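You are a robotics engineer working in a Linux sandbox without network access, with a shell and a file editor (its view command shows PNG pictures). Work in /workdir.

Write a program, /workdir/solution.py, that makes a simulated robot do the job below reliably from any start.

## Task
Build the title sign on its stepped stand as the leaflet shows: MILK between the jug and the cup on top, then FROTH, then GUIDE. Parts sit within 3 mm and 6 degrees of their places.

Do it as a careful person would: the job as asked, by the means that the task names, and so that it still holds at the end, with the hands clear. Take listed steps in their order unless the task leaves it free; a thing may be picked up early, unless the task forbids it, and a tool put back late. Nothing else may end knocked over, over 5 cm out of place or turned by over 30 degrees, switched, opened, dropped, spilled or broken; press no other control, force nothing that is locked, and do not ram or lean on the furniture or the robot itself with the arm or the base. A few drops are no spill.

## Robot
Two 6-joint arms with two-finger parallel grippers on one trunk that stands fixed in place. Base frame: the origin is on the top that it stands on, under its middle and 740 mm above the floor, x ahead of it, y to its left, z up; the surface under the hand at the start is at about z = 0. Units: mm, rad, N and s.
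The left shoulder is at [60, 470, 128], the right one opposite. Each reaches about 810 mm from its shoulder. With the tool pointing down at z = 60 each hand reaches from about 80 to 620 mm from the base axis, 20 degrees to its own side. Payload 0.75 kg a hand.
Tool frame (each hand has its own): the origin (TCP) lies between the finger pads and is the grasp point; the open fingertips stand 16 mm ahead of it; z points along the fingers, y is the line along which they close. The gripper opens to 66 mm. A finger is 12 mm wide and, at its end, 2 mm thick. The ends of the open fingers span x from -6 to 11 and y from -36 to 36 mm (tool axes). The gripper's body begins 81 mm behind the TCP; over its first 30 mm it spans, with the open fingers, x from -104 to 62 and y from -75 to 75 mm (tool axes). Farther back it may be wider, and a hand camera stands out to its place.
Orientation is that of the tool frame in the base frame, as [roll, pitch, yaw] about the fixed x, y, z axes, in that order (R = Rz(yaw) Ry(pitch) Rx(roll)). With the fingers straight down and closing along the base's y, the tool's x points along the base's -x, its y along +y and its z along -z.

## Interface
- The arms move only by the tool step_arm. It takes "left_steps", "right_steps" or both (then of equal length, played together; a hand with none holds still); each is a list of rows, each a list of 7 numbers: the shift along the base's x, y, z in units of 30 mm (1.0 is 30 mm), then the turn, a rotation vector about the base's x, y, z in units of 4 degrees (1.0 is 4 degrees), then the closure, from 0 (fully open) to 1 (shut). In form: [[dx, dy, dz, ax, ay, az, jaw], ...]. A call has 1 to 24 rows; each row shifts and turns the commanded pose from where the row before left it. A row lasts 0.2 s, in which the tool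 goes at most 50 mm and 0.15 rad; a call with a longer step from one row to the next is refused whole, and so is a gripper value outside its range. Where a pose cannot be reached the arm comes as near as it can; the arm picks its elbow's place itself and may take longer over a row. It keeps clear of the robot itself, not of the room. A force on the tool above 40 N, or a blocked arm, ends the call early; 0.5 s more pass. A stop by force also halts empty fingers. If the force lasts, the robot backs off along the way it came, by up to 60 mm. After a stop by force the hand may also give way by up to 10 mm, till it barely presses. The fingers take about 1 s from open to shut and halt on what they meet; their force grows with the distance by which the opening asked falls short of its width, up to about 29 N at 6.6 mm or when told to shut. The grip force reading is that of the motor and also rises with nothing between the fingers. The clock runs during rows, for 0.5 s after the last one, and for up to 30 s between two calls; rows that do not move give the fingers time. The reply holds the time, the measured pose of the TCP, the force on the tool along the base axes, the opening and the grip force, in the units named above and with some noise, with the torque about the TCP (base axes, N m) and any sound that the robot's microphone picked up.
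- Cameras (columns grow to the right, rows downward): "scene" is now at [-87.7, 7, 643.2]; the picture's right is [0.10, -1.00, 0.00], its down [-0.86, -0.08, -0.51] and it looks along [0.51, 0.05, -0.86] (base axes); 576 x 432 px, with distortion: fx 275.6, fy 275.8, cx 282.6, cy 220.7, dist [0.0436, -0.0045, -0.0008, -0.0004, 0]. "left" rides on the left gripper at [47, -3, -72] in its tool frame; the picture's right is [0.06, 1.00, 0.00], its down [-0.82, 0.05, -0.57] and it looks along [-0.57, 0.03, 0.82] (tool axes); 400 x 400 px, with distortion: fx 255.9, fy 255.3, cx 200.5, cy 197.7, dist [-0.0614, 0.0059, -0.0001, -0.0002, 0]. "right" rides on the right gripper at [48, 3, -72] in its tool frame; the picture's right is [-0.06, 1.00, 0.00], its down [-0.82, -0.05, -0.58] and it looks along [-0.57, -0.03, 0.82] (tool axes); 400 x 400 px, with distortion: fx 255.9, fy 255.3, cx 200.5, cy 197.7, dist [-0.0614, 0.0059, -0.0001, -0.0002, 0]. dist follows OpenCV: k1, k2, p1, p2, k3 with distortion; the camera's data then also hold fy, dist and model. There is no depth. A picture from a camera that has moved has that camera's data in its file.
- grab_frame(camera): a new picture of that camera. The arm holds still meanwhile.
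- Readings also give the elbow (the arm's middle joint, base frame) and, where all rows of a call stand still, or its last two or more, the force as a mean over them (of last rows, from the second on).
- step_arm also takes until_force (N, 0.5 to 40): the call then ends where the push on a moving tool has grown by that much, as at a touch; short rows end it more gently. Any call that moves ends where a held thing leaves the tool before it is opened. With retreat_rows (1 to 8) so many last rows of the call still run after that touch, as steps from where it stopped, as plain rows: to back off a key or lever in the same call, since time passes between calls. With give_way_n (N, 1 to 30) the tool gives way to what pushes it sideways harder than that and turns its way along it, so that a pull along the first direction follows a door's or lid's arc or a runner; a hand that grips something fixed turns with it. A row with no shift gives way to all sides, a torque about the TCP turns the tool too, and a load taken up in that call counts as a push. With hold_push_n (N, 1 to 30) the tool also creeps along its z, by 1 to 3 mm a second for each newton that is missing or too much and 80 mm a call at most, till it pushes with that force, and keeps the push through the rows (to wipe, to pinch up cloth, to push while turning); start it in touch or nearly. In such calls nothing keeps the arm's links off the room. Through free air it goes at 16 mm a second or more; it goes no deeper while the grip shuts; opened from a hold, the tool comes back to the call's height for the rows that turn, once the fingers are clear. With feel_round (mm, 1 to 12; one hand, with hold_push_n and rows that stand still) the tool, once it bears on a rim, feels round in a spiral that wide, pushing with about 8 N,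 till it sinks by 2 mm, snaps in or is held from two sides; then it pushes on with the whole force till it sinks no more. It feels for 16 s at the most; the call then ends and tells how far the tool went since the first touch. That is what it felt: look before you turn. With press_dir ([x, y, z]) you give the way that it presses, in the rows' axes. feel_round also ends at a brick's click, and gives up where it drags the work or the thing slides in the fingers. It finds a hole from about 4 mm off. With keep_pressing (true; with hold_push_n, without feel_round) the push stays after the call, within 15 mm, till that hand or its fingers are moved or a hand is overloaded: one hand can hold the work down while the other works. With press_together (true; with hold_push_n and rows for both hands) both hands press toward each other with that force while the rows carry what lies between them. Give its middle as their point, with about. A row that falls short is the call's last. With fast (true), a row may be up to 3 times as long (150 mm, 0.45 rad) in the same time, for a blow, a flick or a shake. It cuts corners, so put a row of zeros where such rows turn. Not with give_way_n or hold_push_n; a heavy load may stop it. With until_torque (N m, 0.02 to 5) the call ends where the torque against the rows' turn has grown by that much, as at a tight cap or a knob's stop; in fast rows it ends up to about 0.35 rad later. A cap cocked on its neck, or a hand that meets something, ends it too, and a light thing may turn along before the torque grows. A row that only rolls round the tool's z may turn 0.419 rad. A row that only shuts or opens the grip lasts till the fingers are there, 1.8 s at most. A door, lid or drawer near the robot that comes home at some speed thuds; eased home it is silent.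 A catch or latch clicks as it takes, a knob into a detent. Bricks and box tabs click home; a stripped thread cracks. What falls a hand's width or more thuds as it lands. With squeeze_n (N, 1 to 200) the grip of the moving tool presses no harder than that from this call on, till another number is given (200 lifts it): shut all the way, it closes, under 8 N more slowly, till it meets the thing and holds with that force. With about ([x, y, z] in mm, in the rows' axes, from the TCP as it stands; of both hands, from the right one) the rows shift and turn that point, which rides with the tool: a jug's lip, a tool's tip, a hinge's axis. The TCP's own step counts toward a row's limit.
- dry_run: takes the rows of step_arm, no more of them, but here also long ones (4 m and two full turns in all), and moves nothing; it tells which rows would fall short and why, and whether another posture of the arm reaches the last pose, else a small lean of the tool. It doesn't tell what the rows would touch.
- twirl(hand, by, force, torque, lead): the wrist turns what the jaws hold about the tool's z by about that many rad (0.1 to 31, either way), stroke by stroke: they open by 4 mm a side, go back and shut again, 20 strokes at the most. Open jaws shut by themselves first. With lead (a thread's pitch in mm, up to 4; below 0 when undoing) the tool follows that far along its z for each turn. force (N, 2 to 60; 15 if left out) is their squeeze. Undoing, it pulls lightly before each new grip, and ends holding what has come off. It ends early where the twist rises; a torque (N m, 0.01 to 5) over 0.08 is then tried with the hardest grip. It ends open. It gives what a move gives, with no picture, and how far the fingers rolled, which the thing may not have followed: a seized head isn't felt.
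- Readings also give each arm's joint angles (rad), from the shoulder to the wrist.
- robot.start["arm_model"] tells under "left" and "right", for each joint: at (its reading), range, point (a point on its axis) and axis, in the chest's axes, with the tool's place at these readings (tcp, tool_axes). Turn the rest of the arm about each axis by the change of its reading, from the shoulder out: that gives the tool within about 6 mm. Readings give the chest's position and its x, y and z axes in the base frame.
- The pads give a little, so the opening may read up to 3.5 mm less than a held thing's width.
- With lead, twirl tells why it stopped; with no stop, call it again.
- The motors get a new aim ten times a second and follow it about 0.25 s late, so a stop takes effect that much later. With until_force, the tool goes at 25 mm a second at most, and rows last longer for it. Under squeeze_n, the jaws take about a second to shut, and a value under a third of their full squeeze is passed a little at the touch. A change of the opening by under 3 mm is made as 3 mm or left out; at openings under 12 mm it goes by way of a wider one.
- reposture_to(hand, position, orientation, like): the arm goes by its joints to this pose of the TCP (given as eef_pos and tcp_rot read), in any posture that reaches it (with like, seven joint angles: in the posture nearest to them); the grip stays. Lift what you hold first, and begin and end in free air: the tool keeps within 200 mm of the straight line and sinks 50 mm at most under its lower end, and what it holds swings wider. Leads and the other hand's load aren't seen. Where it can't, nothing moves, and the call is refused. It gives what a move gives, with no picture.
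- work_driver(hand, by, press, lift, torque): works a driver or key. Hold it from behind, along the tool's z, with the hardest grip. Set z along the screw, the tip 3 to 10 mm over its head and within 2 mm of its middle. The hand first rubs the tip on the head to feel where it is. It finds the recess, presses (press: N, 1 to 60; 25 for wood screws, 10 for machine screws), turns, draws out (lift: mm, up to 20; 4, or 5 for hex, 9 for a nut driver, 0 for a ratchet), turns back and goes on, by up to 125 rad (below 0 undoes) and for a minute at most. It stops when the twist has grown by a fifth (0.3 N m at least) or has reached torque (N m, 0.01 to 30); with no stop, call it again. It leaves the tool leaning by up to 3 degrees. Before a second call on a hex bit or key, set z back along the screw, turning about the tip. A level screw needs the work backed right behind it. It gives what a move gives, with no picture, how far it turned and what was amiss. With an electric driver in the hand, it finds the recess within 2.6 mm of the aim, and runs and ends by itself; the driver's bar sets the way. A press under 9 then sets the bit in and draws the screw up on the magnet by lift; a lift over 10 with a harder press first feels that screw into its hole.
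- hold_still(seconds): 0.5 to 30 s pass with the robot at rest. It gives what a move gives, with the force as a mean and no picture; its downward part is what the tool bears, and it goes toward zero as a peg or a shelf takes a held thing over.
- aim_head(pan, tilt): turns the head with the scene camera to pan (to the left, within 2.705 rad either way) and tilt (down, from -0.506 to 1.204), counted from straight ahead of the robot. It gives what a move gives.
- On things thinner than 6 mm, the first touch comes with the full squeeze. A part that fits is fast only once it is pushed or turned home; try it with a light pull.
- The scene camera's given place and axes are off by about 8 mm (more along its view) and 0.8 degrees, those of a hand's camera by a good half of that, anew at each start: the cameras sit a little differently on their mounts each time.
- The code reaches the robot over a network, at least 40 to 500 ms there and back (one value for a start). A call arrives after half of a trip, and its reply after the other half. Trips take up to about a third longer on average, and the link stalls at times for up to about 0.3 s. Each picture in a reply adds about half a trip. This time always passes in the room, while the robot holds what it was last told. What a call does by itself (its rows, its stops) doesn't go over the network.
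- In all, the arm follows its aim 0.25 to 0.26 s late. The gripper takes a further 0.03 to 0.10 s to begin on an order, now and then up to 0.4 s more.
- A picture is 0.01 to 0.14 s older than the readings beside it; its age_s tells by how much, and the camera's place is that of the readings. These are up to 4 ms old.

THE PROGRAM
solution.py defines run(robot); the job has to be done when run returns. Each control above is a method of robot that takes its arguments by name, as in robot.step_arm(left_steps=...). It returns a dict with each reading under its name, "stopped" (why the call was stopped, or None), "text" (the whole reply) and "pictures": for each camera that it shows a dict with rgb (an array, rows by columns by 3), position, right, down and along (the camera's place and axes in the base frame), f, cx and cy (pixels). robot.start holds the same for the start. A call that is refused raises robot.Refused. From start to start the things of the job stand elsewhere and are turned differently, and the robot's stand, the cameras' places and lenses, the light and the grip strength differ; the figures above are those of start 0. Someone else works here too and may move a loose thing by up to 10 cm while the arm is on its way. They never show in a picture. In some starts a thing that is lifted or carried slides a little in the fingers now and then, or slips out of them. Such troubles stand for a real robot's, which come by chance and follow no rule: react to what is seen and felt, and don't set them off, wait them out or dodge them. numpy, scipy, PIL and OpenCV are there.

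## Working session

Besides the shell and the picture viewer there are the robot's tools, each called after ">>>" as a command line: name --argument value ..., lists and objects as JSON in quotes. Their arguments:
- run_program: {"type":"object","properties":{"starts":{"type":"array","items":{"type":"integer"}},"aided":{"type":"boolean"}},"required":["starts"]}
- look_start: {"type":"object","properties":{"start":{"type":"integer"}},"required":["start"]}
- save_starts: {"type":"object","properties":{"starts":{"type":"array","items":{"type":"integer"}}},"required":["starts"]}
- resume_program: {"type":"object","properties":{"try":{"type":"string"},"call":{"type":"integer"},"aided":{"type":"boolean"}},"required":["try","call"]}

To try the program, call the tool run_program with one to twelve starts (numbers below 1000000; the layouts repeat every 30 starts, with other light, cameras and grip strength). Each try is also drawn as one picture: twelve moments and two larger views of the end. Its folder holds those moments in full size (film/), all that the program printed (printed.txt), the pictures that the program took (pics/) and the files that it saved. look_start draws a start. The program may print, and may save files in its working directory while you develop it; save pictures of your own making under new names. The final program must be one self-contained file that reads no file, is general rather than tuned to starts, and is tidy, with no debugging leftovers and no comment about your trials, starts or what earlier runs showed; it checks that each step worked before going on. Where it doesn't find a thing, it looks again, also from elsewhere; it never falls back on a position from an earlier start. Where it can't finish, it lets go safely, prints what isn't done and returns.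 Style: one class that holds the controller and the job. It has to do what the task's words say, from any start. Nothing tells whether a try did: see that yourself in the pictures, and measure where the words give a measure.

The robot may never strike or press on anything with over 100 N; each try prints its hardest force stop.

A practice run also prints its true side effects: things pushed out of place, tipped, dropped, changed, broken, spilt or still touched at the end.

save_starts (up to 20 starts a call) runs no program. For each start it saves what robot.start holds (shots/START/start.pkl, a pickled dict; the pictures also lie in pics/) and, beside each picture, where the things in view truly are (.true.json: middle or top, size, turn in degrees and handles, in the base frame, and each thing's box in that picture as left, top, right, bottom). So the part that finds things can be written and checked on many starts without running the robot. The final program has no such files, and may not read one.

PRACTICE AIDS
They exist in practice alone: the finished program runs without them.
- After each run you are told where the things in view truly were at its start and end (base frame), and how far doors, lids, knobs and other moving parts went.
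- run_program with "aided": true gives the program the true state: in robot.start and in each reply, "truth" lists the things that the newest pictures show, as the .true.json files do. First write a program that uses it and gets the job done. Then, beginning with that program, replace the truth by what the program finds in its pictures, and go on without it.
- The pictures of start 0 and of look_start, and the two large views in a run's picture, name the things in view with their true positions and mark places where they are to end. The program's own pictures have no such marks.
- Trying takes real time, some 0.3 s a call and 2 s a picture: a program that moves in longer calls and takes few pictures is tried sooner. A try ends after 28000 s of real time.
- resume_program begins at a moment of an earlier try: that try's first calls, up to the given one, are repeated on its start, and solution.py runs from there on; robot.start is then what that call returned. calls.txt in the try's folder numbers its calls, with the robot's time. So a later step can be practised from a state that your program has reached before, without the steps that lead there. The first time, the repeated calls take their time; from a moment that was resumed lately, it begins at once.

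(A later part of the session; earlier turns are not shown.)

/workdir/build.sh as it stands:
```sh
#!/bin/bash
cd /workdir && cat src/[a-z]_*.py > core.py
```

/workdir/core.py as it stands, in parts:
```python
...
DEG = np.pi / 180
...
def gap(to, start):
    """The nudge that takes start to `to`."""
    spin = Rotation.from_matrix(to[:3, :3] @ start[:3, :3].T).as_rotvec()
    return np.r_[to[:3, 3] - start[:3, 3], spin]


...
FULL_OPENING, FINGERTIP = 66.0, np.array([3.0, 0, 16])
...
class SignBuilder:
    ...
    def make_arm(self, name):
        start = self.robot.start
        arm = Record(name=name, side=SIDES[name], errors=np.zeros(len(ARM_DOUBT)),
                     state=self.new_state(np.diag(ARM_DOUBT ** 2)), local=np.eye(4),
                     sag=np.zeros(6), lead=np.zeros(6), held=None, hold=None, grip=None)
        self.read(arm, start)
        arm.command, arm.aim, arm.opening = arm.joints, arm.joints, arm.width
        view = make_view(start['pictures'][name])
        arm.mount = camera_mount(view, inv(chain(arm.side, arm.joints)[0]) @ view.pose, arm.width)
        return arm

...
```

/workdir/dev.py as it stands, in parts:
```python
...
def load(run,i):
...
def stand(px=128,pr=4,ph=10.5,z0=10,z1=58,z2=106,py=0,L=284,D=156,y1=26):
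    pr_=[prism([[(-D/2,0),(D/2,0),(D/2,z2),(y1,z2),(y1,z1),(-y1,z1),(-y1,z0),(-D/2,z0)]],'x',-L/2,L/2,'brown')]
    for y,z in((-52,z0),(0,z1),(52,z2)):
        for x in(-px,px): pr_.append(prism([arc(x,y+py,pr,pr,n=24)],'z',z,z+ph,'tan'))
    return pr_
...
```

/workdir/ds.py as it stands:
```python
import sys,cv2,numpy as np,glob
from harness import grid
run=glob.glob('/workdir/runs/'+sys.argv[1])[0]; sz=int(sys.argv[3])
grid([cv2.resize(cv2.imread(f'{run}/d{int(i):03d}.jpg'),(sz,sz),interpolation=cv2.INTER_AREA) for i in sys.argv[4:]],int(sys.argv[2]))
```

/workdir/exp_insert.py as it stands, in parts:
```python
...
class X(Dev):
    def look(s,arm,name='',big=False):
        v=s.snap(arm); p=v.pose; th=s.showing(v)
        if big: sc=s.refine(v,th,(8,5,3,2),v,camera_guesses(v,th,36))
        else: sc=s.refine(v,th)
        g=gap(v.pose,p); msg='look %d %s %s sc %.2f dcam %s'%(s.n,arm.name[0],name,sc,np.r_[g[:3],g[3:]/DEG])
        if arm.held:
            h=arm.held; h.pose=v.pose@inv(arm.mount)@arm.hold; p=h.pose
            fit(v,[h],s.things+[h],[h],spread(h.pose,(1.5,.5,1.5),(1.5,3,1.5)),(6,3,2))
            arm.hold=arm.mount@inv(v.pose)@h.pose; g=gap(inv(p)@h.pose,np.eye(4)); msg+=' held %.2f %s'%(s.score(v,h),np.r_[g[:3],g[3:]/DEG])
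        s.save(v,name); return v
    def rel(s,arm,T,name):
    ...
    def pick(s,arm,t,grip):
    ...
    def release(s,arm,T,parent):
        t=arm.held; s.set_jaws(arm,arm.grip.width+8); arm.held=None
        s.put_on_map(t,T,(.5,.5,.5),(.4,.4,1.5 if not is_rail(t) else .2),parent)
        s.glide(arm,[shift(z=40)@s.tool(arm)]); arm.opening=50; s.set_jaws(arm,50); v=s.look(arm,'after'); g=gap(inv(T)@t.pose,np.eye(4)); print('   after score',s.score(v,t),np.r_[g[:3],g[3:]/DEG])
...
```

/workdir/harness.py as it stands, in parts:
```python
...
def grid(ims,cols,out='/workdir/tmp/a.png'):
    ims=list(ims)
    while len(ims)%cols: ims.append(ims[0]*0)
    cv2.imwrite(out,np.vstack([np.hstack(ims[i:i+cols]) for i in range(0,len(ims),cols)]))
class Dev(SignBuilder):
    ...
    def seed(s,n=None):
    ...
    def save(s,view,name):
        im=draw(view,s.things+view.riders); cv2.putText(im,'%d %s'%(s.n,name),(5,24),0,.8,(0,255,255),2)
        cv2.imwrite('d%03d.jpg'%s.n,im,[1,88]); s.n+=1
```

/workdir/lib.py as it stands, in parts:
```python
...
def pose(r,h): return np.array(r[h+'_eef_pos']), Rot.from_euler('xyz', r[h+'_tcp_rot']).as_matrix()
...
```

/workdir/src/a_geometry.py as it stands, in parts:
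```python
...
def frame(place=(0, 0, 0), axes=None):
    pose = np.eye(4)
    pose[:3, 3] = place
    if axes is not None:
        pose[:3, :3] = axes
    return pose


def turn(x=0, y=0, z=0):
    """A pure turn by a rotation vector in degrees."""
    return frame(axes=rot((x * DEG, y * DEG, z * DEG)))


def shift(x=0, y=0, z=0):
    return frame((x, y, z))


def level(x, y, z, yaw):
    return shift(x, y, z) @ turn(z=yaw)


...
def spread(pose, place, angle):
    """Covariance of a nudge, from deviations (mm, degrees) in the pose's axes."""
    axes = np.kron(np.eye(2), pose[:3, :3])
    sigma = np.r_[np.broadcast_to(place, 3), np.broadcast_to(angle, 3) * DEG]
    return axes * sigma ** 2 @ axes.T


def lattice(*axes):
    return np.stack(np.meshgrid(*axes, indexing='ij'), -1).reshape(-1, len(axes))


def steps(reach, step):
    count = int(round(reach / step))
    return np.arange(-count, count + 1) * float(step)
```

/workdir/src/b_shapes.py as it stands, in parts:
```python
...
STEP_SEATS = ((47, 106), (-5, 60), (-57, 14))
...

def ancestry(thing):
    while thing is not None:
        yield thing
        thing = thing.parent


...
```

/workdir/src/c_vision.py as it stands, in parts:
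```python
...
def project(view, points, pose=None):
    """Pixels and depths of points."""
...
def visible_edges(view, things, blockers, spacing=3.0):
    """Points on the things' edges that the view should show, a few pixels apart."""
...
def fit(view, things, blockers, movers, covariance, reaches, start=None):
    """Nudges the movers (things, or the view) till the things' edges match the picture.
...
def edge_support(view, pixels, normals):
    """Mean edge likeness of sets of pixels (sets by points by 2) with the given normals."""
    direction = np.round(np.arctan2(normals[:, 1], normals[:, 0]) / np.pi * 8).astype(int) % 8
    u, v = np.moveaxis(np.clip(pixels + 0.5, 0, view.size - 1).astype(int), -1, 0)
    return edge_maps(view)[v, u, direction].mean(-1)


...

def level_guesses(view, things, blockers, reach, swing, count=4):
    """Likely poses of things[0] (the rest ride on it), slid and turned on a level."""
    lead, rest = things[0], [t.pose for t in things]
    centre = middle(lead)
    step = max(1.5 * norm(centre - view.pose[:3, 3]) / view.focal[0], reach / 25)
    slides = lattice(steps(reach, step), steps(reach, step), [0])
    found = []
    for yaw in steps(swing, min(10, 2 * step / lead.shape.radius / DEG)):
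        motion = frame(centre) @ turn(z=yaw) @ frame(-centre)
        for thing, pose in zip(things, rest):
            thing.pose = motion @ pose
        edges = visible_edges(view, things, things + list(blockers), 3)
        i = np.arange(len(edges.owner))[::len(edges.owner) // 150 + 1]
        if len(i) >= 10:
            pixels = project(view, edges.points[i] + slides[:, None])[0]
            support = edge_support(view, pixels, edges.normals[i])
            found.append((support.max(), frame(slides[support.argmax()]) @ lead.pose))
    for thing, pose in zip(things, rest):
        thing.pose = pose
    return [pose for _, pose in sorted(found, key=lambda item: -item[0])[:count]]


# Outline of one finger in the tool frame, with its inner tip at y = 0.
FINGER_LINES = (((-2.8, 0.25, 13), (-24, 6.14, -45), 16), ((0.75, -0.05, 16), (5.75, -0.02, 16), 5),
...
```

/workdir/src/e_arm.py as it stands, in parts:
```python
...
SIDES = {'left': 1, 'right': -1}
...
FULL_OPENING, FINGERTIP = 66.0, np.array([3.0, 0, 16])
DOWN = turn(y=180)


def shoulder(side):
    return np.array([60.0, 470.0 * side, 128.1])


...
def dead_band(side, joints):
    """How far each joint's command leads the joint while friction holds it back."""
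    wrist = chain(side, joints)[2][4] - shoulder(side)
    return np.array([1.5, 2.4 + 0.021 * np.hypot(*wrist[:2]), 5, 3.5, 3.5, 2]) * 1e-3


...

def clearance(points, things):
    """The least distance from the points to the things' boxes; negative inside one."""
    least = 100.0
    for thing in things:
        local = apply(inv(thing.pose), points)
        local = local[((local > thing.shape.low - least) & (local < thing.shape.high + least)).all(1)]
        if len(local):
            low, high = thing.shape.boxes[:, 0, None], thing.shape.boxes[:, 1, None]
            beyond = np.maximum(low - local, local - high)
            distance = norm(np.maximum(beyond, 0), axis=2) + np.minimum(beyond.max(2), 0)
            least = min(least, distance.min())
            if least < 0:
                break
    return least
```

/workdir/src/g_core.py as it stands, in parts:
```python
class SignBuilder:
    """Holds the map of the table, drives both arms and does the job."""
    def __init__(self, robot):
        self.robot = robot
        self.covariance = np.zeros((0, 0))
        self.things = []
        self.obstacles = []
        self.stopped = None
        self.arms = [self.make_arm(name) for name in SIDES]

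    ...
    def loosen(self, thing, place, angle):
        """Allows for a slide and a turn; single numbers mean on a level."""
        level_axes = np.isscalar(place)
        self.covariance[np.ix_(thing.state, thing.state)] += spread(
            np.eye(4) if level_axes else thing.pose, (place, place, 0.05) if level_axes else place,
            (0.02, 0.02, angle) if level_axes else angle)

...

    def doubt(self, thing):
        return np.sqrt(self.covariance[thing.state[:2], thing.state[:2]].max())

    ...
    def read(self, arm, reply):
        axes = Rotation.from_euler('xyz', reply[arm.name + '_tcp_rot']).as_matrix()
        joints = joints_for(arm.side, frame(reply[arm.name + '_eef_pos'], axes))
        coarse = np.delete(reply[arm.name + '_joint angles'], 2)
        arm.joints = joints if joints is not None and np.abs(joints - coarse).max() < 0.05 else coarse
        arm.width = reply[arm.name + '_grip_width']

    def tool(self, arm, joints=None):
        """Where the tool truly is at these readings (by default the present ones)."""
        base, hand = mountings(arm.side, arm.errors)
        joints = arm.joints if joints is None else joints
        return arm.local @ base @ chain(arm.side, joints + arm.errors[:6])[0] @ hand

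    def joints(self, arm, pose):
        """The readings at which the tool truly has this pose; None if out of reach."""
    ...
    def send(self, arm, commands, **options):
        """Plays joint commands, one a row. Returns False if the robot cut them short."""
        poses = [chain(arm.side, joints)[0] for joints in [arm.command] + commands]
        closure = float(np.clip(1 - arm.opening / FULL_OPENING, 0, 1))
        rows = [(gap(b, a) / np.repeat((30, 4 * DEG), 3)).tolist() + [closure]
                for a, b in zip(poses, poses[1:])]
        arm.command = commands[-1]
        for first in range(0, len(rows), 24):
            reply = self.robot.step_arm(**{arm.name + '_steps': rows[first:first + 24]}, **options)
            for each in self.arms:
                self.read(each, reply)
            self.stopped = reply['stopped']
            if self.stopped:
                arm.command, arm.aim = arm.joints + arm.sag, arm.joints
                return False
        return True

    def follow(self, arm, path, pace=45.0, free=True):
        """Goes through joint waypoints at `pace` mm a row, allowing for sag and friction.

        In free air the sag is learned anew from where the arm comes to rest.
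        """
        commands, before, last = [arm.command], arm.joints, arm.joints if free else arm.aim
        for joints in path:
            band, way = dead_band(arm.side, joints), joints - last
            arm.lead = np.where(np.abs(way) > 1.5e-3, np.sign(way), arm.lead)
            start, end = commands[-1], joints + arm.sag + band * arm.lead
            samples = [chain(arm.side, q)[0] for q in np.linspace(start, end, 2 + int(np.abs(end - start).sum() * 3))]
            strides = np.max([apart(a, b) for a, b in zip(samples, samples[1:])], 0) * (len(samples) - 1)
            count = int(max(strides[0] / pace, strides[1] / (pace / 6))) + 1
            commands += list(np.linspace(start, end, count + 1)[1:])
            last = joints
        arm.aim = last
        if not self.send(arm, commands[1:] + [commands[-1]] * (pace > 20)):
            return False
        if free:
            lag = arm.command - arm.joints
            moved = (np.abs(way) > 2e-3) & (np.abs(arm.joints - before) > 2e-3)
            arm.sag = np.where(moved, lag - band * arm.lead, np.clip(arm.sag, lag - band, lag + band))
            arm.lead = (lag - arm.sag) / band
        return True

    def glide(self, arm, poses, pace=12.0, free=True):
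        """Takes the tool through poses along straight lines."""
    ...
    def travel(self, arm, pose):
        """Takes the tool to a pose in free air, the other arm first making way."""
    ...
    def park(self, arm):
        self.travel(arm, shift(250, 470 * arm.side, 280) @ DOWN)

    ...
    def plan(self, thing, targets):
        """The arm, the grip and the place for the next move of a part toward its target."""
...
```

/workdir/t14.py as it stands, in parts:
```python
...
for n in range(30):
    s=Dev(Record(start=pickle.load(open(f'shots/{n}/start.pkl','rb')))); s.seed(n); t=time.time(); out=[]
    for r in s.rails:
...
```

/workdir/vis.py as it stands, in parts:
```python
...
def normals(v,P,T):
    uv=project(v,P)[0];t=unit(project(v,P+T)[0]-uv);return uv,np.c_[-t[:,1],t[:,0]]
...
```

View /workdir/runs/012_start11/film.png

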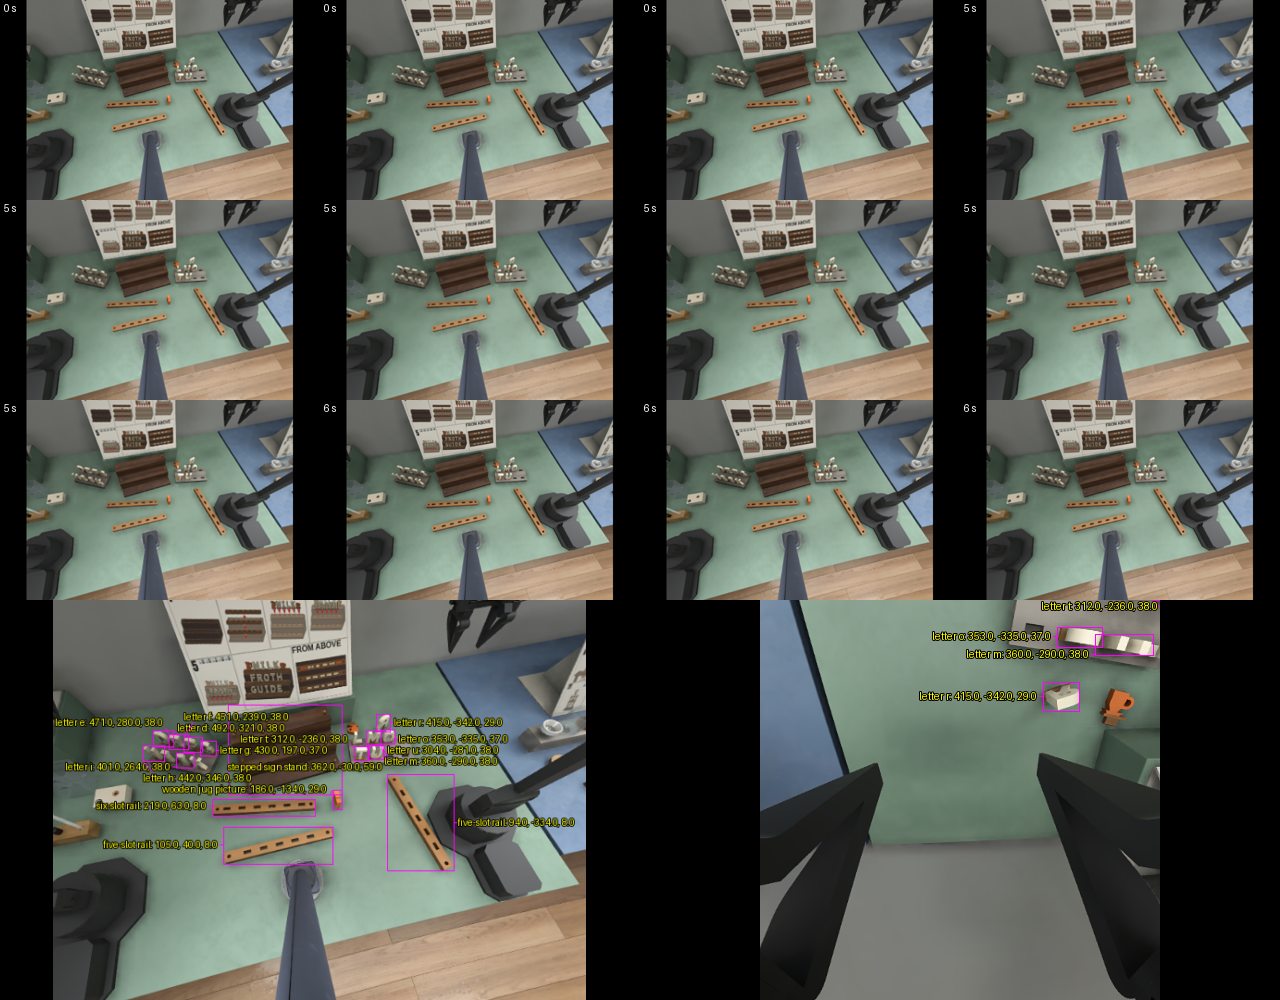

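```bash
cd /workdir && python - <<'E'
import re
p='src/g_core.py'; s=open(p).read()
s=s.replace("""                arm.command, arm.aim = arm.joints + arm.sag, arm.joints
""","""                arm.command = arm.aim = arm.joints
""")
s=s.replace("""            arm.sag = np.where(moved, lag - band * arm.lead, np.clip(arm.sag, lag - band, lag + band))
            arm.lead = (lag - arm.sag) / band
""","""            sag = np.where(moved, lag - band * arm.lead, np.clip(arm.sag, lag - band, lag + band))
            arm.sag = sag.clip(-MOST_SAG, MOST_SAG)
            arm.lead = ((lag - arm.sag) / band).clip(-1, 1)
""")
s=s.replace("""        self.obstacles = []
""","""        self.obstacles = robot_parts()
""")
open(p,'w').write(s)
p='src/e_arm.py'; s=open(p).read()
s=s.replace("DOWN = turn(y=180)\n","DOWN = turn(y=180)\nMOST_SAG = 0.05\n")
s=s.replace("def clearance(points",'''def robot_parts():
    """The camera's pole and the arms' bases."""
    parts = [obstacle(np.eye(4), ((-50, -50, 0), (50, 50, 25)), ((-60, -30, 0), (30, 30, 330)),
                      ((-110, -30, 330), (10, 30, 700)))]
    for side, yaw in product(SIDES.values(), (0, 30, 60)):
        parts.append(obstacle(level(*shoulder(side)[:2], 0, yaw), ((-75, -75, 0), (75, 75, 170))))
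    return parts


def clearance(points''')
open(p,'w').write(s)
p='src/b_shapes.py'; s=open(p).read()
s=s.replace("def ancestry(thing)",'''def obstacle(pose, *boxes):
    """Something to keep clear of, given as boxes."""
    boxes = np.array(boxes, float)
    return Record(kind='obstacle', pose=pose,
                  shape=Record(boxes=boxes, low=boxes[:, 0].min(0), high=boxes[:, 1].max(0)))


def ancestry(thing)''')
open(p,'w').write(s)
E
./build.sh; sed -i '/^def run(robot)/,$d' exp_insert.py; cat > solution.py <<'E'
import sys; sys.path.insert(0,'/workdir')
from exp_insert import *
class Y(X):
    def settle(s,*a,**k): return SignBuilder.settle(s,*a,**k)
    def rail(s,t,row):
        y,z=STEP_SEATS[row]; T=s.stand.pose@shift(0,y,z); c,(arm,grip,T)=s.plan(t,[T,T@turn(z=180)]); L=inv(s.stand.pose)@T
        print('RAIL',row,arm.name,grip.pose[:3,3],np.arccos(-grip.pose[2,2])/DEG)
        for a in s.arms:
            if a is not arm: s.park(a)
        s.pick(arm,t,grip); S=shift(0,y,z); flip=inv(S)@L
        at=lambda x,y,h,roll=4,yaw=0,pitch=0:s.stand.pose@S@shift(x,y,h)@turn(z=yaw)@turn(x=roll,y=pitch)@flip@inv(arm.hold)
        def rel():
            g=gap(inv(s.stand.pose@S)@s.tool(arm)@arm.hold@inv(flip),np.eye(4)); return np.r_[g[:3],g[3:]/DEG]
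        s.travel(arm,at(0,0,36)); s.look(arm,'over')
        for trial in range(12):
            mode='ABC'[trial%3]; s.loosen(s.stand,.5,.1)
            s.glide(arm,[at(0,0,22)]); 
            if trial%3==0: s.look(arm,'near')
            out=[]; bias=np.zeros(6)
            if mode=='B':
                s.settle(arm,at(0,2.5,18,7),tolerance=1.5,tries=3)
            else: s.settle(arm,at(0,0,18),tolerance=1.5,tries=3)
            for k in range(6):
                b=bias
                if mode=='A':
                    t_=np.arange(22)*np.pi/3.5; r=np.linspace(2.5,.5,22)
                    s.glide(arm,[at(b[0]+a*np.cos(p),b[1]+a*np.sin(p),7,4,b[5]+.3*np.sin(p*.37)) for a,p in zip(r,t_)],8,False)
                if mode=='B':
                    s.glide(arm,[at(b[0],2.5,8,7,b[5]),at(b[0]+1,0,7,7,b[5]),at(b[0]-1,-1.5,7,7,b[5]),at(b[0]+1,-3,7,7,b[5]),at(b[0]-1,-3,6,6,b[5]),at(b[0],-1,5,5,b[5])],2,False)
                if mode=='C':
                    q=s.joints(arm,at(b[0],b[1],7,4,b[5])); band=dead_band(arm.side,q)+.002; c0=arm.command; c1=q+arm.sag
                    s.send(arm,[c0+(c1-c0)*min(1,(i+1)/6)+band*np.interp(i,(0,3,22),(.8,1.4,.6))*np.where(np.array([i//2,i,i,(i+1)//2,i+1,i//3])%2,1,-1) for i in range(23)]+[c1]); arm.aim=q; arm.lead*=0
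                e=rel(); out.append(e[[0,1,2,4,5]].round(1))
                if e[2]+128*abs(e[4])*DEG<10: break
                bias=(bias-e*.8).clip(-4,4)
                if mode=='B': s.glide(arm,[at(0,2.5,16,7)],6,False)
            print(' T',mode,len(out),*out,s.stopped or '')
            if trial<11: s.glide(arm,[at(0,0,16)],6,False)
        s.glide(arm,[at(0,0,2,2)],4,False); print(rel())
        s.release(arm,s.stand.pose@L,s.stand)
def run(robot):
    s=Y(robot); s.seed()
    for arm in s.arms:
        for yaw,p in((0,(-60,-150,190)),(-70,(-200,-60,200))):
            s.travel(arm,s.stand.pose@shift(p[0]*arm.side,p[1],p[2])@turn(z=90+yaw*arm.side)@DOWN); s.look(arm,'cal',True)
        s.park(arm)
    five=[r for r in s.rails if r.kind=='rail5']
    s.rail(five[0],2); s.rail(five[1],1); s.rail([r for r in s.rails if r.kind=='rail6'][0],0)
E
```

```text
(no output)
```

>>> run_program --starts '[0,11]' --aided true

```text
start 0: the program ran to its end; ended at 980 s after 374 calls; force stops 0; side effects: none; picture: runs/013_start0/film.png
truly, at the start (base frame, mm): stepped sign stand middle [400.0, 3.0, 59.0], turned -94.0 degrees; five-slot rail middle [175.0, 196.0, 8.0], turned -92.0 degrees; letter g middle [406.0, 210.0, 37.0], turned -99.0 degrees; letter u middle [431.0, -273.0, 38.0], turned -54.0 degrees; letter i middle [358.0, 264.0, 38.0], turned -99.0 degrees; letter d middle [428.0, 346.0, 38.0], turned -99.0 degrees; letter e middle [421.0, 301.0, 38.0], turned -99.0 degrees; five-slot rail middle [174.0, -181.0, 8.0], turned 73.0 degrees; letter f middle [413.0, 255.0, 38.0], turned -99.0 degrees; letter r middle [531.0, -314.0, 38.0], turned -54.0 degrees; letter o middle [504.0, -277.0, 37.0], turned -54.0 degrees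; letter t middle [404.0, -235.0, 38.0], turned -54.0 degrees; letter h middle [373.0, 355.0, 38.0], turned -99.0 degrees; six-slot rail middle [267.0, 27.0, 8.0], turned -91.0 degrees; wooden jug picture middle [268.0, -293.0, 29.0], turned -178.0 degrees; letter m middle [477.0, -240.0, 38.0], turned -54.0 degrees
truly, at the end (base frame, mm): stepped sign stand middle [400.0, 3.0, 59.0], turned -94.0 degrees; five-slot rail middle [343.0, 6.0, 22.0], turned 86.0 degrees; letter g middle [406.0, 210.0, 37.0], turned -99.0 degrees; letter u middle [431.0, -273.0, 38.0], turned -54.0 degrees; letter i middle [358.0, 264.0, 38.0], turned -99.0 degrees; letter d middle [428.0, 346.0, 38.0], turned -99.0 degrees; letter e middle [421.0, 301.0, 38.0], turned -99.0 degrees; five-slot rail middle [395.0, 3.0, 68.0], turned 86.0 degrees; letter f middle [413.0, 255.0, 38.0], turned -99.0 degrees; letter r middle [531.0, -314.0, 38.0], turned -54.0 degrees; letter o middle [504.0, -277.0, 37.0], turned -54.0 degrees; letter t middle [404.0, -235.0, 38.0], turned -54.0 degrees; letter h middle [373.0, 355.0, 38.0], turned -99.0 degrees; six-slot rail middle [446.0, -1.0, 114.0], turned -94.0 degrees; wooden jug picture middle [268.0, -293.0, 29.0], turned -178.0 degrees; letter m middle [477.0, -240.0, 38.0], turned -54.0 degrees
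0.   0.2] [ 0.8  1.8 14.3 -0.1 -0.2] [-0.5 -0.5 11.3  0.1 -0.1] [ 1.   0.  11.7 -0.  -0.1] [ 0.6  0.1 11.5 -0.  -0. ] [-1.1 -0.7  9.   0.2 -0.2] 
[-0.51 -0.08  4.56  1.95  0.66 -0.12]
   after score 0.846199134680372 [-0.02  0.51 -0.2  -0.03 -0.1  -0.1 ]
RAIL 1 right [-19.82   0.    23.28] 10.000000000000012
   score 0.8080543695604726
   closed w 27.1 [ 0.42  0.1  -0.1   0.12 -0.09  0.17]
 T A 6 [ 1.  -1.5 11.8  0.2  0.2] [ 0.4 -0.4 13.4  0.5  0.2] [-0.1  0.1 10.1  0.2  0.1] [-0.3  0.1 10.4  0.3 -0.4] [-0.4 -0.7  9.6  0.4  0.1] [-0.4 -0.8 10.1  0.5 -0. ] 
 T B 6 [-0.2 -1.5 10.8  0.3 -0.8] [-0.3 -0.4 11.4  0.6 -0.4] [-0.1  0.5 10.8  0.4 -0.3] [ 0.1  0.  10.8  0.4 -0.3] [ 0.   0.4 10.4  0.4 -0.2] [ 0.2  0.2 11.1  0.4 -0.2] 
 T C 1 [ 0.8 -0.4  7.5  0.  -0.4] 
 T A 6 [-0.5 -0.4 12.5  0.4  0.2] [-0.4 -1.4 13.5  0.5 -0.3] [-0.6 -0.3 15.3  0.5  0.4] [ 0.  -1.2 12.5  0.6 -0.2] [ 0.  -0.5 13.3  0.7  0.1] [ 0.2 -0.1 12.7  0.6  0. ] 
 T B 1 [ 1.7  0.5  8.  -0.  -1.3] 
 T C 6 [ 1.3  2.7 12.3  0.1  0. ] [ 1.5  2.4 11.6  0.1  0. ] [ 1.6  2.1 11.6 -0.1 -0.1] [ 1.2  2.6 12.4 -0.1 -0.1] [ 1.3  2.6 12.  -0.1 -0.1] [ 1.4  4.1  9.8 -0.2  0.2] 
 T A 6 [ 1.2  1.6 12.8  0.2 -0.1] [ 1.1  0.7 12.4  0.1 -0.3] [ 0.8  2.  11.9  0.2  0. ] [ 1.   0.9 12.1  0.3 -0.2] [ 0.5  0.8 12.6  0.2 -0.3] [ 0.6  1.4 11.9  0.1  0.2] 
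 T B 2 [ 1.6  1.5 10.5  0.2 -0.8] [ 1.5  2.7  9.6  0.1 -0.3] 
 T C 1 [ 1.3  2.8  9.3  0.1 -0.2] 
 T A 1 [0.9 0.8 9.1 0.4 0. ] 
 T B 1 [ 0.5 -1.6  8.5  0.1 -1.8] 
 T C 1 [ 0.5 -0.2  8.8  0.4 -0.5] 
[ 0.81 -0.04  4.06  2.07  0.43 -0.42]
   after score 0.8524019386765536 [ 0.2   0.04 -0.09  0.   -0.08 -0.23]
RAIL 0 right [22.65 -0.   23.06] 20.00000000000001
   score 0.8427547727461087
   closed w 27.1 [-1.18 -0.32 -1.38  0.23 -0.16  0.02]
 T A 1 [-0.4  0.6  8.9  0.1  0.1] 
 T B 1 [-0.1 -1.2  9.2  0.3  0.2] 
 T C 1 [-0.5  0.7  7.2  0.2  0. ] 
 T A 2 [ 0.9  0.7 10.5 -0.1  0.1] [ 0.9  0.4  8.3 -0.3  0.1] 
 T B 6 [ 0.8 -1.9 11.2  0.3 -0.7] [ 0.4 -1.6 10.7  0.4 -0.3] [ 0.3 -1.2 10.3  0.3 -0.3] [ 0.1 -0.9 10.1  0.4  0. ] [ 0.4 -1.4 10.2  0.1 -0.1] [ 0.5 -1.3  9.2  0.1 -0.3] 
 T C 2 [-0.1  1.6 12.   0.2  0.5] [ 0.8  0.7  3.5 -0.2 -0.3] 
 T A 1 [ 0.6 -0.2  9.2 -0.   0. ] 
 T B 1 [ 0.5 -1.   8.5  0.3  0.2] 
 T C 1 [ 0.1  0.7  9.8 -0.  -0. ] 
 T A 1 [ 0.5  0.1  4.6 -0.4 -0. ] 
 T B 1 [ 0.3 -0.2  6.8  0.7 -0. ] 
 T C 2 [-0.4  0.1  9.7  0.2 -0.3] [-0.5  0.4  9.5  0.2 -0.1] 
[ 0.2  -0.24  3.29  2.1  -0.13 -0.09]
   after score 0.8647354332179032 [-0.16 -0.18  0.23 -0.01  0.02 -0.11]

start 11: the program crashed; ended at 27 s after 11 calls; force stops 0; side effects: none; picture: runs/013_start11/film.png
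truly, at the start (base frame, mm): stepped sign stand middle [362.0, -30.0, 59.0], turned -84.0 degrees; five-slot rail middle [105.0, 40.0, 8.0], turned -89.0 degrees; letter g middle [430.0, 197.0, 37.0], turned -117.0 degrees; letter u middle [304.0, -281.0, 38.0], turned -99.0 degrees; letter i middle [401.0, 264.0, 38.0], turned -117.0 degrees; letter d middle [492.0, 321.0, 38.0], turned -117.0 degrees; letter e middle [471.0, 280.0, 38.0], turned -117.0 degrees; five-slot rail middle [94.0, -334.0, 8.0], turned 9.0 degrees; letter f middle [451.0, 239.0, 38.0], turned -117.0 degrees; letter r middle [415.0, -342.0, 29.0], turned 107.0 degrees; letter o middle [353.0, -335.0, 37.0], turned -99.0 degrees; letter t middle [312.0, -236.0, 38.0], turned -99.0 degrees; letter h middle [442.0, 346.0, 38.0], turned -117.0 degrees; six-slot rail middle [219.0, 63.0, 8.0], turned -99.0 degrees; wooden jug picture middle [186.0, -134.0, 29.0], turned -179.0 degrees; letter m middle [360.0, -290.0, 38.0], turned -99.0 degrees
truly, at the end (base frame, mm): stepped sign stand middle [362.0, -30.0, 59.0], turned -84.0 degrees; five-slot rail middle [105.0, 40.0, 8.0], turned -89.0 degrees; letter g middle [430.0, 197.0, 37.0], turned -117.0 degrees; letter u middle [304.0, -281.0, 38.0], turned -99.0 degrees; letter i middle [401.0, 264.0, 38.0], turned -117.0 degrees; letter d middle [492.0, 321.0, 38.0], turned -117.0 degrees; letter e middle [471.0, 280.0, 38.0], turned -117.0 degrees; five-slot rail middle [94.0, -334.0, 8.0], turned 9.0 degrees; letter f middle [451.0, 239.0, 38.0], turned -117.0 degrees; letter r middle [415.0, -342.0, 29.0], turned 107.0 degrees; letter o middle [353.0, -335.0, 37.0], turned -99.0 degrees; letter t middle [312.0, -236.0, 38.0], turned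 -99.0 degrees; letter h middle [442.0, 346.0, 38.0], turned -117.0 degrees; six-slot rail middle [219.0, 63.0, 8.0], turned -99.0 degrees; wooden jug picture middle [186.0, -134.0, 29.0], turned -179.0 degrees; letter m middle [360.0, -290.0, 38.0], turned -99.0 degrees
RAIL 2 right [-23.   0.  23.] 0.0
Traceback (most recent call last):
  File "solution.py", line 48, in run
    s.rail(five[0],2); s.rail(five[1],1); s.rail([r for r in s.rails if r.kind=='rail6'][0],0)
    ~~~~~~^^^^^^^^^^^
  File "solution.py", line 10, in rail
    s.pick(arm,t,grip); S=shift(0,y,z); flip=inv(S)@L
    ~~~~~~^^^^^^^^^^^^
  File "/workdir/exp_insert.py", line 25, in pick
    s.travel(arm,shift(z=38)@t.pose@grip.pose); v=s.look(arm,'pre '+t.kind); print('   score',s.score(v,t))
    ~~~~~~~~^^^^^^^^^^^^^^^^^^^^^^^^^^^^^^^^^^
  File "/workdir/core.py", line 1059, in travel
    path = self.route(arm, goal)
  File "/workdir/core.py", line 1050, in route
    raise Setback('no clear way')
core.Setback: no clear way
```

```bash
cd /workdir; sed -n 1,17p runs/013_start0/printed.txt | cut -c1-200; python ds.py 013_start0 4 450 6 7 8 9 14 15 16 17 18 23 24 25
```

```text
RAIL 2 left [ 3.  0. 23.] 0.0
   score 0.8073045483106476
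   closed w 27.1 [-1.09  0.59  0.69  0.14  0.26 -0.01]
 T A 1 [-0.5  0.1  8.1 -0.2  0.1] 
 T B 1 [-0.  -1.1  7.7 -0.4  0.1] 
 T C 6 [ 1.2  2.6 13.4 -0.6  0.4] [ 0.9  0.4 12.1 -0.7  0. ] [-0.9 -0.6  9.8 -0.3 -0.2] [ 0.9 -0.3 13.1 -0.7  0.1] [ 1.2  1.7 15.1 -0.9  0. ] [-0.5 -0.8 10.  -0.6 -0.1] 
 T A 1 [-1.1  0.8  8.6  0.   0.2] 
 T B 2 [ 2.3  0.2 11.6 -0.9  0.3] [-1.5  0.4  5.1 -0.5 -0.1] 
 T C 6 [ 0.3  0.  11.2 -0.5  0.3] [-0.3  1.1 11.9 -0.5  0.1] [ 1.5  0.1 12.3 -0.6 -0.1] [-0.1 -1.3 12.3 -0.6 -0.1] [-1.3  0.8 12.3 -0.5  0.2] [ 0.5 -0.5 11.7 -0.5 -0.2] 
 T A 6 [-0.7  0.  10.2 -0.1  0.2] [-0.8  0.4 10.  -0.1  0.2] [-0.6  0.9 10.6 -0.   0.2] [-0.4  0.7 10.3  0.2  0. ] [-0.6  1.2 10.7  0.2  0.2] [-0.1  0.8 10.7  0.1 -0.1] 
 T B 1 [-0.6 -2.3  6.6 -0.1 -0.5] 
 T C 1 [-0.6  0.3  8.5 -0.   0.3] 
 T A 2 [-0.3  0.5  9.3 -0.3 -0.2] [-0.1 -0.4  9.2 -0.1  0.2] 
 T B 2 [-0.7 -1.   9.6 -0.3 -0. ] [-0.  -1.4  8.7 -0.   0.2] 
 T C 6 [ 0.1 -0.6 13.8 -0.   0.2] [ 0.8  1.8 14.3 -0.1 -0.2] [-0.5 -0.5 11.3  0.1 -0.1] [ 1.   0.  11.7 -0.  -0.1] [ 0.6  0.1 11.5 -0.  -0. ] [-1.1 -0.7  9.   0.2 -0.2] 
[-0.51 -0.08  4.56  1.95  0.66 -0.12]
   after score 0.846199134680372 [-0.02  0.51 -0.2  -0.03 -0.1  -0.1 ]
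```

View /workdir/tmp/a.png

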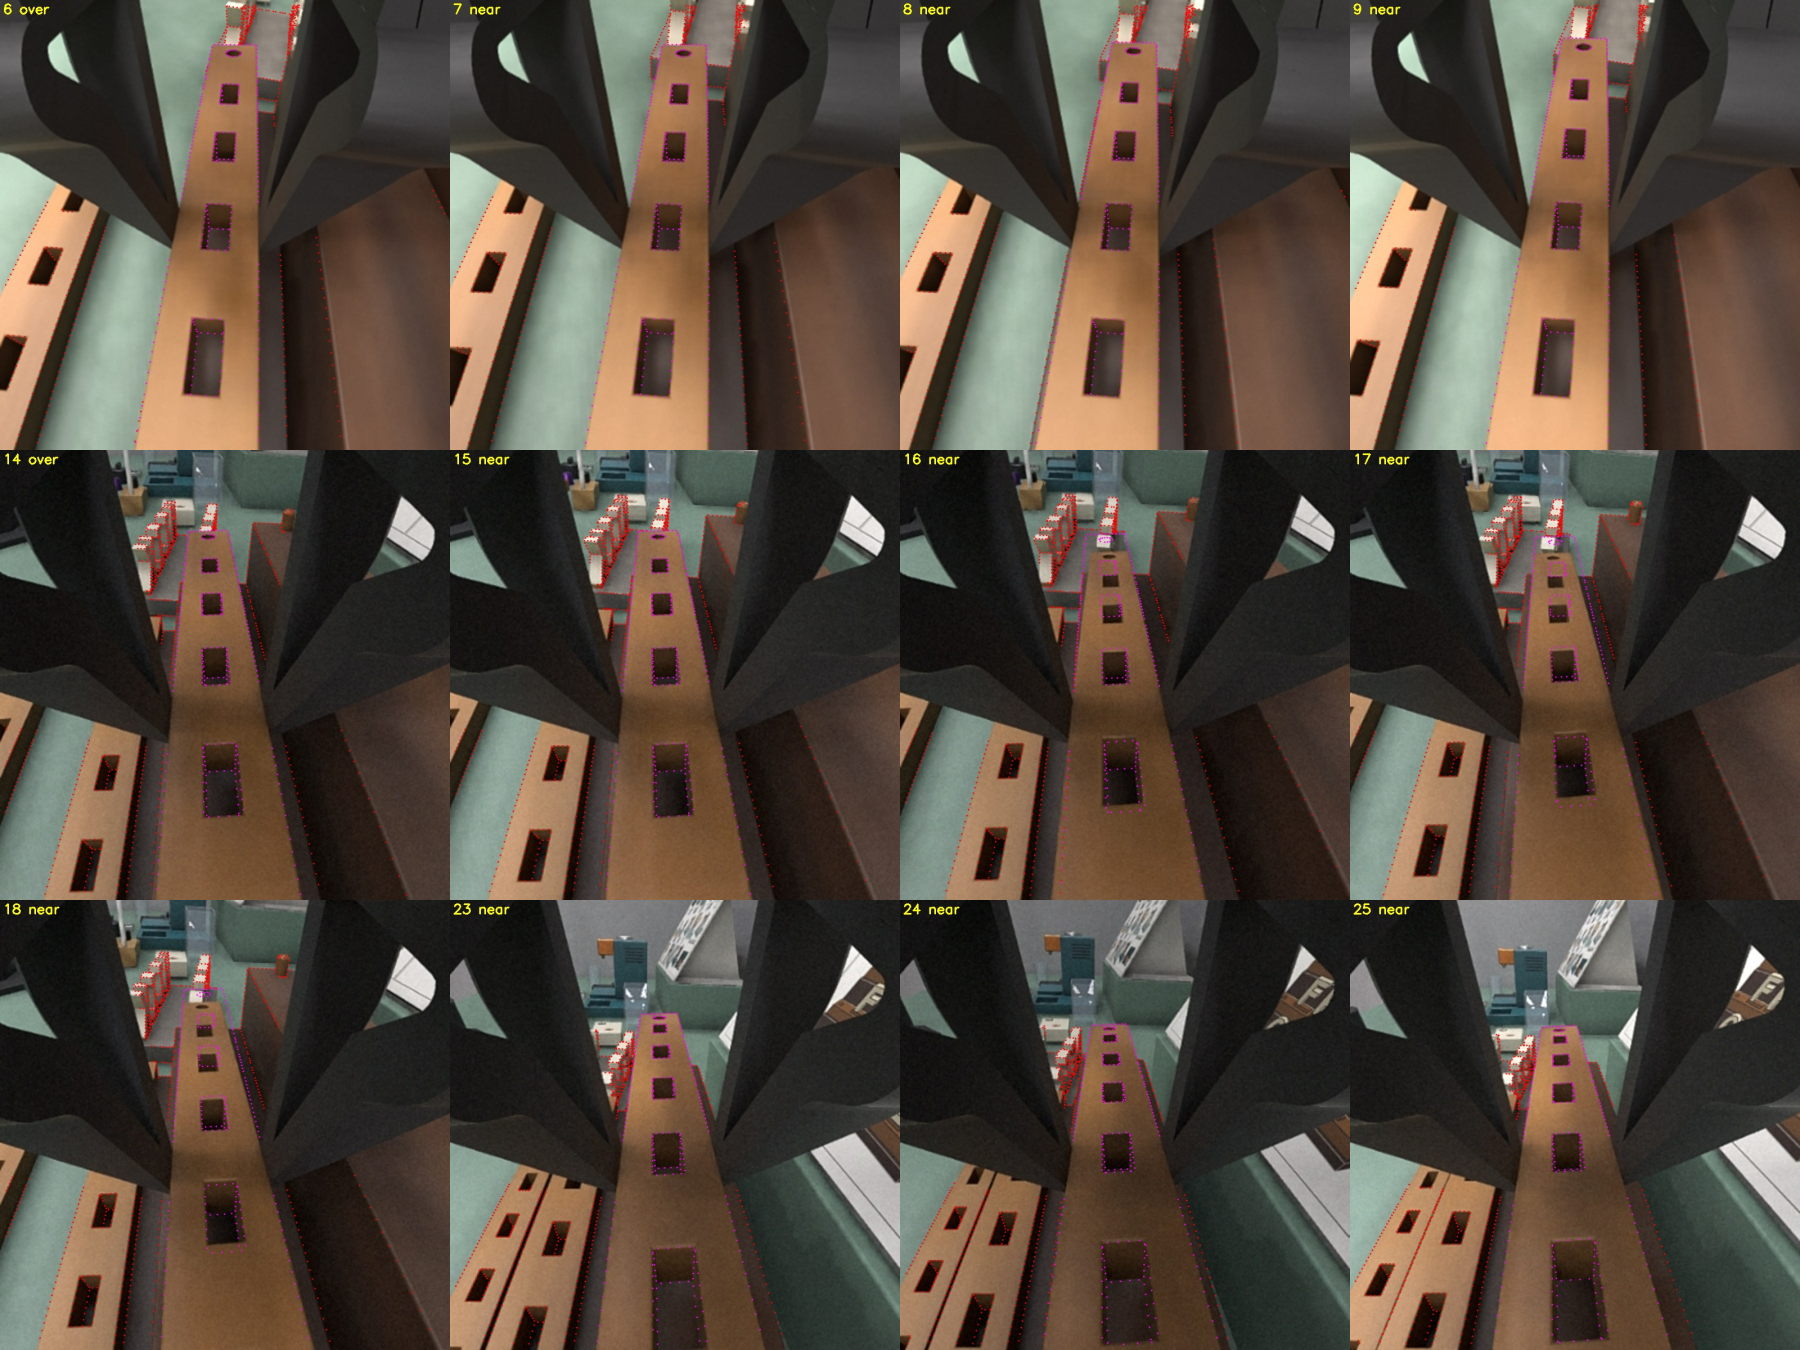

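```bash
cd /workdir && python - <<'E'
p='src/c_vision.py'; s=open(p).read()
a=s.index('def level_guesses'); b=s.index('# Outline of one finger')
s=s[:a]+'''def pose_guesses(view, things, blockers, poses, slides, count=4):
    """The likeliest of the poses of things[0], each with its best slide; the rest ride on it."""
    rest, found = [thing.pose for thing in things], []
    for pose in poses:
        for thing, own in zip(things, rest):
            thing.pose = pose @ inv(rest[0]) @ own
        edges = visible_edges(view, things, things + list(blockers))
        i = np.arange(len(edges.owner))[::len(edges.owner) // 150 + 1]
        if len(i) >= 10:
            pixels = project(view, edges.points[i] + slides[:, None])[0]
            support = edge_support(view, pixels, edges.normals[i])
            found.append((support.max(), frame(slides[support.argmax()]) @ pose))
    for thing, own in zip(things, rest):
        thing.pose = own
    return [pose for _, pose in sorted(found, key=lambda item: -item[0])[:count]]


'''+s[b:]
open(p,'w').write(s)
p='src/g_core.py'; s=open(p).read()
s=s.replace('''    def doubt(self''','''    def track_held(self, view):
        """Fits the held part, which may have slid or swung between the pads; returns the score."""
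        arm = view.arm
        part, tool = arm.held, view.pose @ inv(arm.mount)
        blockers, best = self.things + [part], (-1, None)
        expected = tool @ arm.hold
        pivot = tool @ frame(FINGERTIP - (0, 0, 4))
        slides = lattice(steps(8, 1), [0], steps(8, 1)) @ tool[:3, :3].T
        for wide in (False, True):
            part.pose = expected
            swung = [pivot @ turn(y=angle) @ inv(pivot) @ expected for angle in steps(24, 2)]
            for guess in pose_guesses(view, [part], self.things, swung, slides) if wide else [expected]:
                part.pose = guess
                fit(view, [part], blockers, [part], spread(guess, (1.5, 0.5, 1.5), (1.5, 3, 1.5)), (5, 3, 2))
                score = self.score(view, part) - 0.05 * wide
                if score > best[0]:
                    best = score, part.pose
            if best[0] > 0.65:
                break
        part.pose = best[1]
        arm.hold = inv(tool) @ part.pose
        return best[0]

    def doubt(self''')
open(p,'w').write(s)
p='exp_insert.py'; s=open(p).read()
a=s.index("            h=arm.held; h.pose"); b=s.index("        s.save(v,name)")
s=s[:a]+"            h0=arm.hold; sc=s.track_held(v); g=gap(inv(h0)@arm.hold,np.eye(4)); print('   held %.2f'%sc,np.r_[g[:3],g[3:]/DEG])\n"+s[b:]
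open(p,'w').write(s)
p='solution.py'; s=open(p).read()
s=s.replace("if trial%3==0: s.look(arm,'near')","s.look(arm,'near')")
s=s.replace("if mode=='A':","if mode in 'AC':").replace("r=np.linspace(2.5,.5,22)","r=np.linspace(3,1,22)").replace("a*np.sin(p),7,4,","a*np.sin(p),np.interp(p,(0,6),(8,2 if mode=='A' else -2)),4,")
s=s.replace("at(b[0]+1,0,7,7,b[5]),at(b[0]-1,-1.5,7,7,b[5]),at(b[0]+1,-3,7,7,b[5]),at(b[0]-1,-3,6,6,b[5]),at(b[0],-1,5,5,b[5])]","at(b[0],2.5,4,7,b[5]),at(b[0]+1.5,0,4,7,b[5]),at(b[0]-1.5,-1.5,4,7,b[5]),at(b[0]+1.5,-3,3,7,b[5]),at(b[0]-1.5,-3,2,6,b[5]),at(b[0],-1,0,4,b[5])]")
s=s.replace("if mode=='C':","if mode=='D':").replace("if e[2]+128*abs(e[4])*DEG<10: break","if e[2]<7.5: break").replace("range(6):","range(4):").replace("range(12)","range(9)").replace("trial<11","trial<8")
s=s.replace("            print(' T'","            s.look(arm,'down'); out.append(rel()[[0,1,2,4,5]].round(1))\n            print(' T'").replace("mode,len(out)","mode,len(out)-1")
open(p,'w').write(s)
E
./build.sh
```

```text
(no output)
```

>>> run_program --starts '[2]' --aided true

```text
start 2: the program crashed; ended at 43 s after 23 calls; force stops 3, the hardest at 56 N; side effects: none; picture: runs/014_start2/film.png
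truly, at the start (base frame, mm): stepped sign stand middle [405.0, -23.0, 59.0], turned -86.0 degrees; five-slot rail middle [208.0, 124.0, 8.0], turned -87.0 degrees; letter g middle [462.0, 191.0, 37.0], turned -81.0 degrees; letter u middle [392.0, -291.0, 38.0], turned -86.0 degrees; letter i middle [399.0, 227.0, 38.0], turned -81.0 degrees; letter d middle [440.0, 327.0, 38.0], turned -81.0 degrees; letter e middle [447.0, 282.0, 38.0], turned -81.0 degrees; five-slot rail middle [111.0, -20.0, 8.0], turned 74.0 degrees; letter f middle [454.0, 236.0, 38.0], turned -81.0 degrees; letter r middle [325.0, -448.0, 29.0], turned -33.0 degrees; letter o middle [451.0, -332.0, 37.0], turned -86.0 degrees; letter t middle [388.0, -245.0, 38.0], turned -86.0 degrees; letter h middle [384.0, 318.0, 38.0], turned -81.0 degrees; six-slot rail middle [275.0, -3.0, 8.0], turned 87.0 degrees; wooden jug picture middle [159.0, -298.0, 29.0], turned 67.0 degrees; letter m middle [448.0, -286.0, 38.0], turned -86.0 degrees
truly, at the end (base frame, mm): stepped sign stand middle [405.0, -23.0, 59.0], turned -86.0 degrees; five-slot rail middle [188.0, 65.0, 8.0], turned -88.0 degrees; letter g middle [462.0, 191.0, 37.0], turned -81.0 degrees; letter u middle [392.0, -291.0, 38.0], turned -86.0 degrees; letter i middle [399.0, 227.0, 38.0], turned -81.0 degrees; five-slot rail middle [111.0, -20.0, 8.0], turned 74.0 degrees; letter f middle [454.0, 236.0, 38.0], turned -81.0 degrees; letter r middle [325.0, -448.0, 29.0], turned -33.0 degrees; letter o middle [451.0, -332.0, 37.0], turned -86.0 degrees; letter t middle [388.0, -245.0, 38.0], turned -86.0 degrees; letter h middle [384.0, 318.0, 38.0], turned -81.0 degrees; six-slot rail middle [275.0, -3.0, 8.0], turned 87.0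 degrees; wooden jug picture middle [159.0, -298.0, 29.0], turned 67.0 degrees; letter m middle [448.0, -286.0, 38.0], turned -86.0 degrees; letter i middle [392.0, 273.0, 38.0], turned -81.0 degrees; letter l middle [444.0, -241.0, 38.0], turned -86.0 degrees
RAIL 2 left [ 0.18  0.   23.28] 10.000000000000012
   score 0.008468475005799076
   closed w 0.0 [10.16 -0.13  9.25  0.91  1.8  -0.05]
   held 0.08 [ 0.12 -0.15 -0.02  0.06 -0.06 -0.5 ]
   held 0.09 [ -0.57  -0.04   5.39   0.13 -22.16   0.2 ]
Traceback (most recent call last):
  File "solution.py", line 49, in run
    s.rail(five[0],2); s.rail(five[1],1); s.rail([r for r in s.rails if r.kind=='rail6'][0],0)
    ~~~~~~^^^^^^^^^^^
  File "solution.py", line 17, in rail
    s.glide(arm,[at(0,0,22)]);
    ~~~~~~~^^^^^^^^^^^^^^^^^^
  File "/workdir/core.py", line 999, in glide
    raise Setback('out of reach')
core.Setback: out of reach
```

```bash
cd /workdir && grep -v "held 0.[789]. \[ *-\?0\.[0-9]* *-\?0\.[0-9]* *-\?0\.[0-9]* *-\?0\.[0-9]* *-\?0\.[0-9]* *-\?0\.[0-9]* *\]" runs/014_start2/printed.txt | head -50 | cut -c1-200
```

```text
RAIL 2 left [ 0.18  0.   23.28] 10.000000000000012
   score 0.008468475005799076
   closed w 0.0 [10.16 -0.13  9.25  0.91  1.8  -0.05]
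   held 0.08 [ 0.12 -0.15 -0.02  0.06 -0.06 -0.5 ]
   held 0.09 [ -0.57  -0.04   5.39   0.13 -22.16   0.2 ]
Traceback (most recent call last):
  File "solution.py", line 49, in run
    s.rail(five[0],2); s.rail(five[1],1); s.rail([r for r in s.rails if r.kind=='rail6'][0],0)
    ~~~~~~^^^^^^^^^^^
  File "solution.py", line 17, in rail
    s.glide(arm,[at(0,0,22)]);
    ~~~~~~~^^^^^^^^^^^^^^^^^^
  File "/workdir/core.py", line 999, in glide
    raise Setback('out of reach')
core.Setback: out of reach
```

```bash
cd /workdir && python - <<'E'
from harness import *
ims=[]
for n in (1,3,7,10,12,15,17,20,23,24,28,29):
    d=pickle.load(open(f'shots/{n}/start.pkl','rb')); im=d['pictures']['scene']['rgb'][:,:,::-1].copy(); cv2.putText(im,str(n),(5,420),0,.9,(0,255,255),2); ims.append(im)
grid(ims,3)
E
```

```text
(no output)
```

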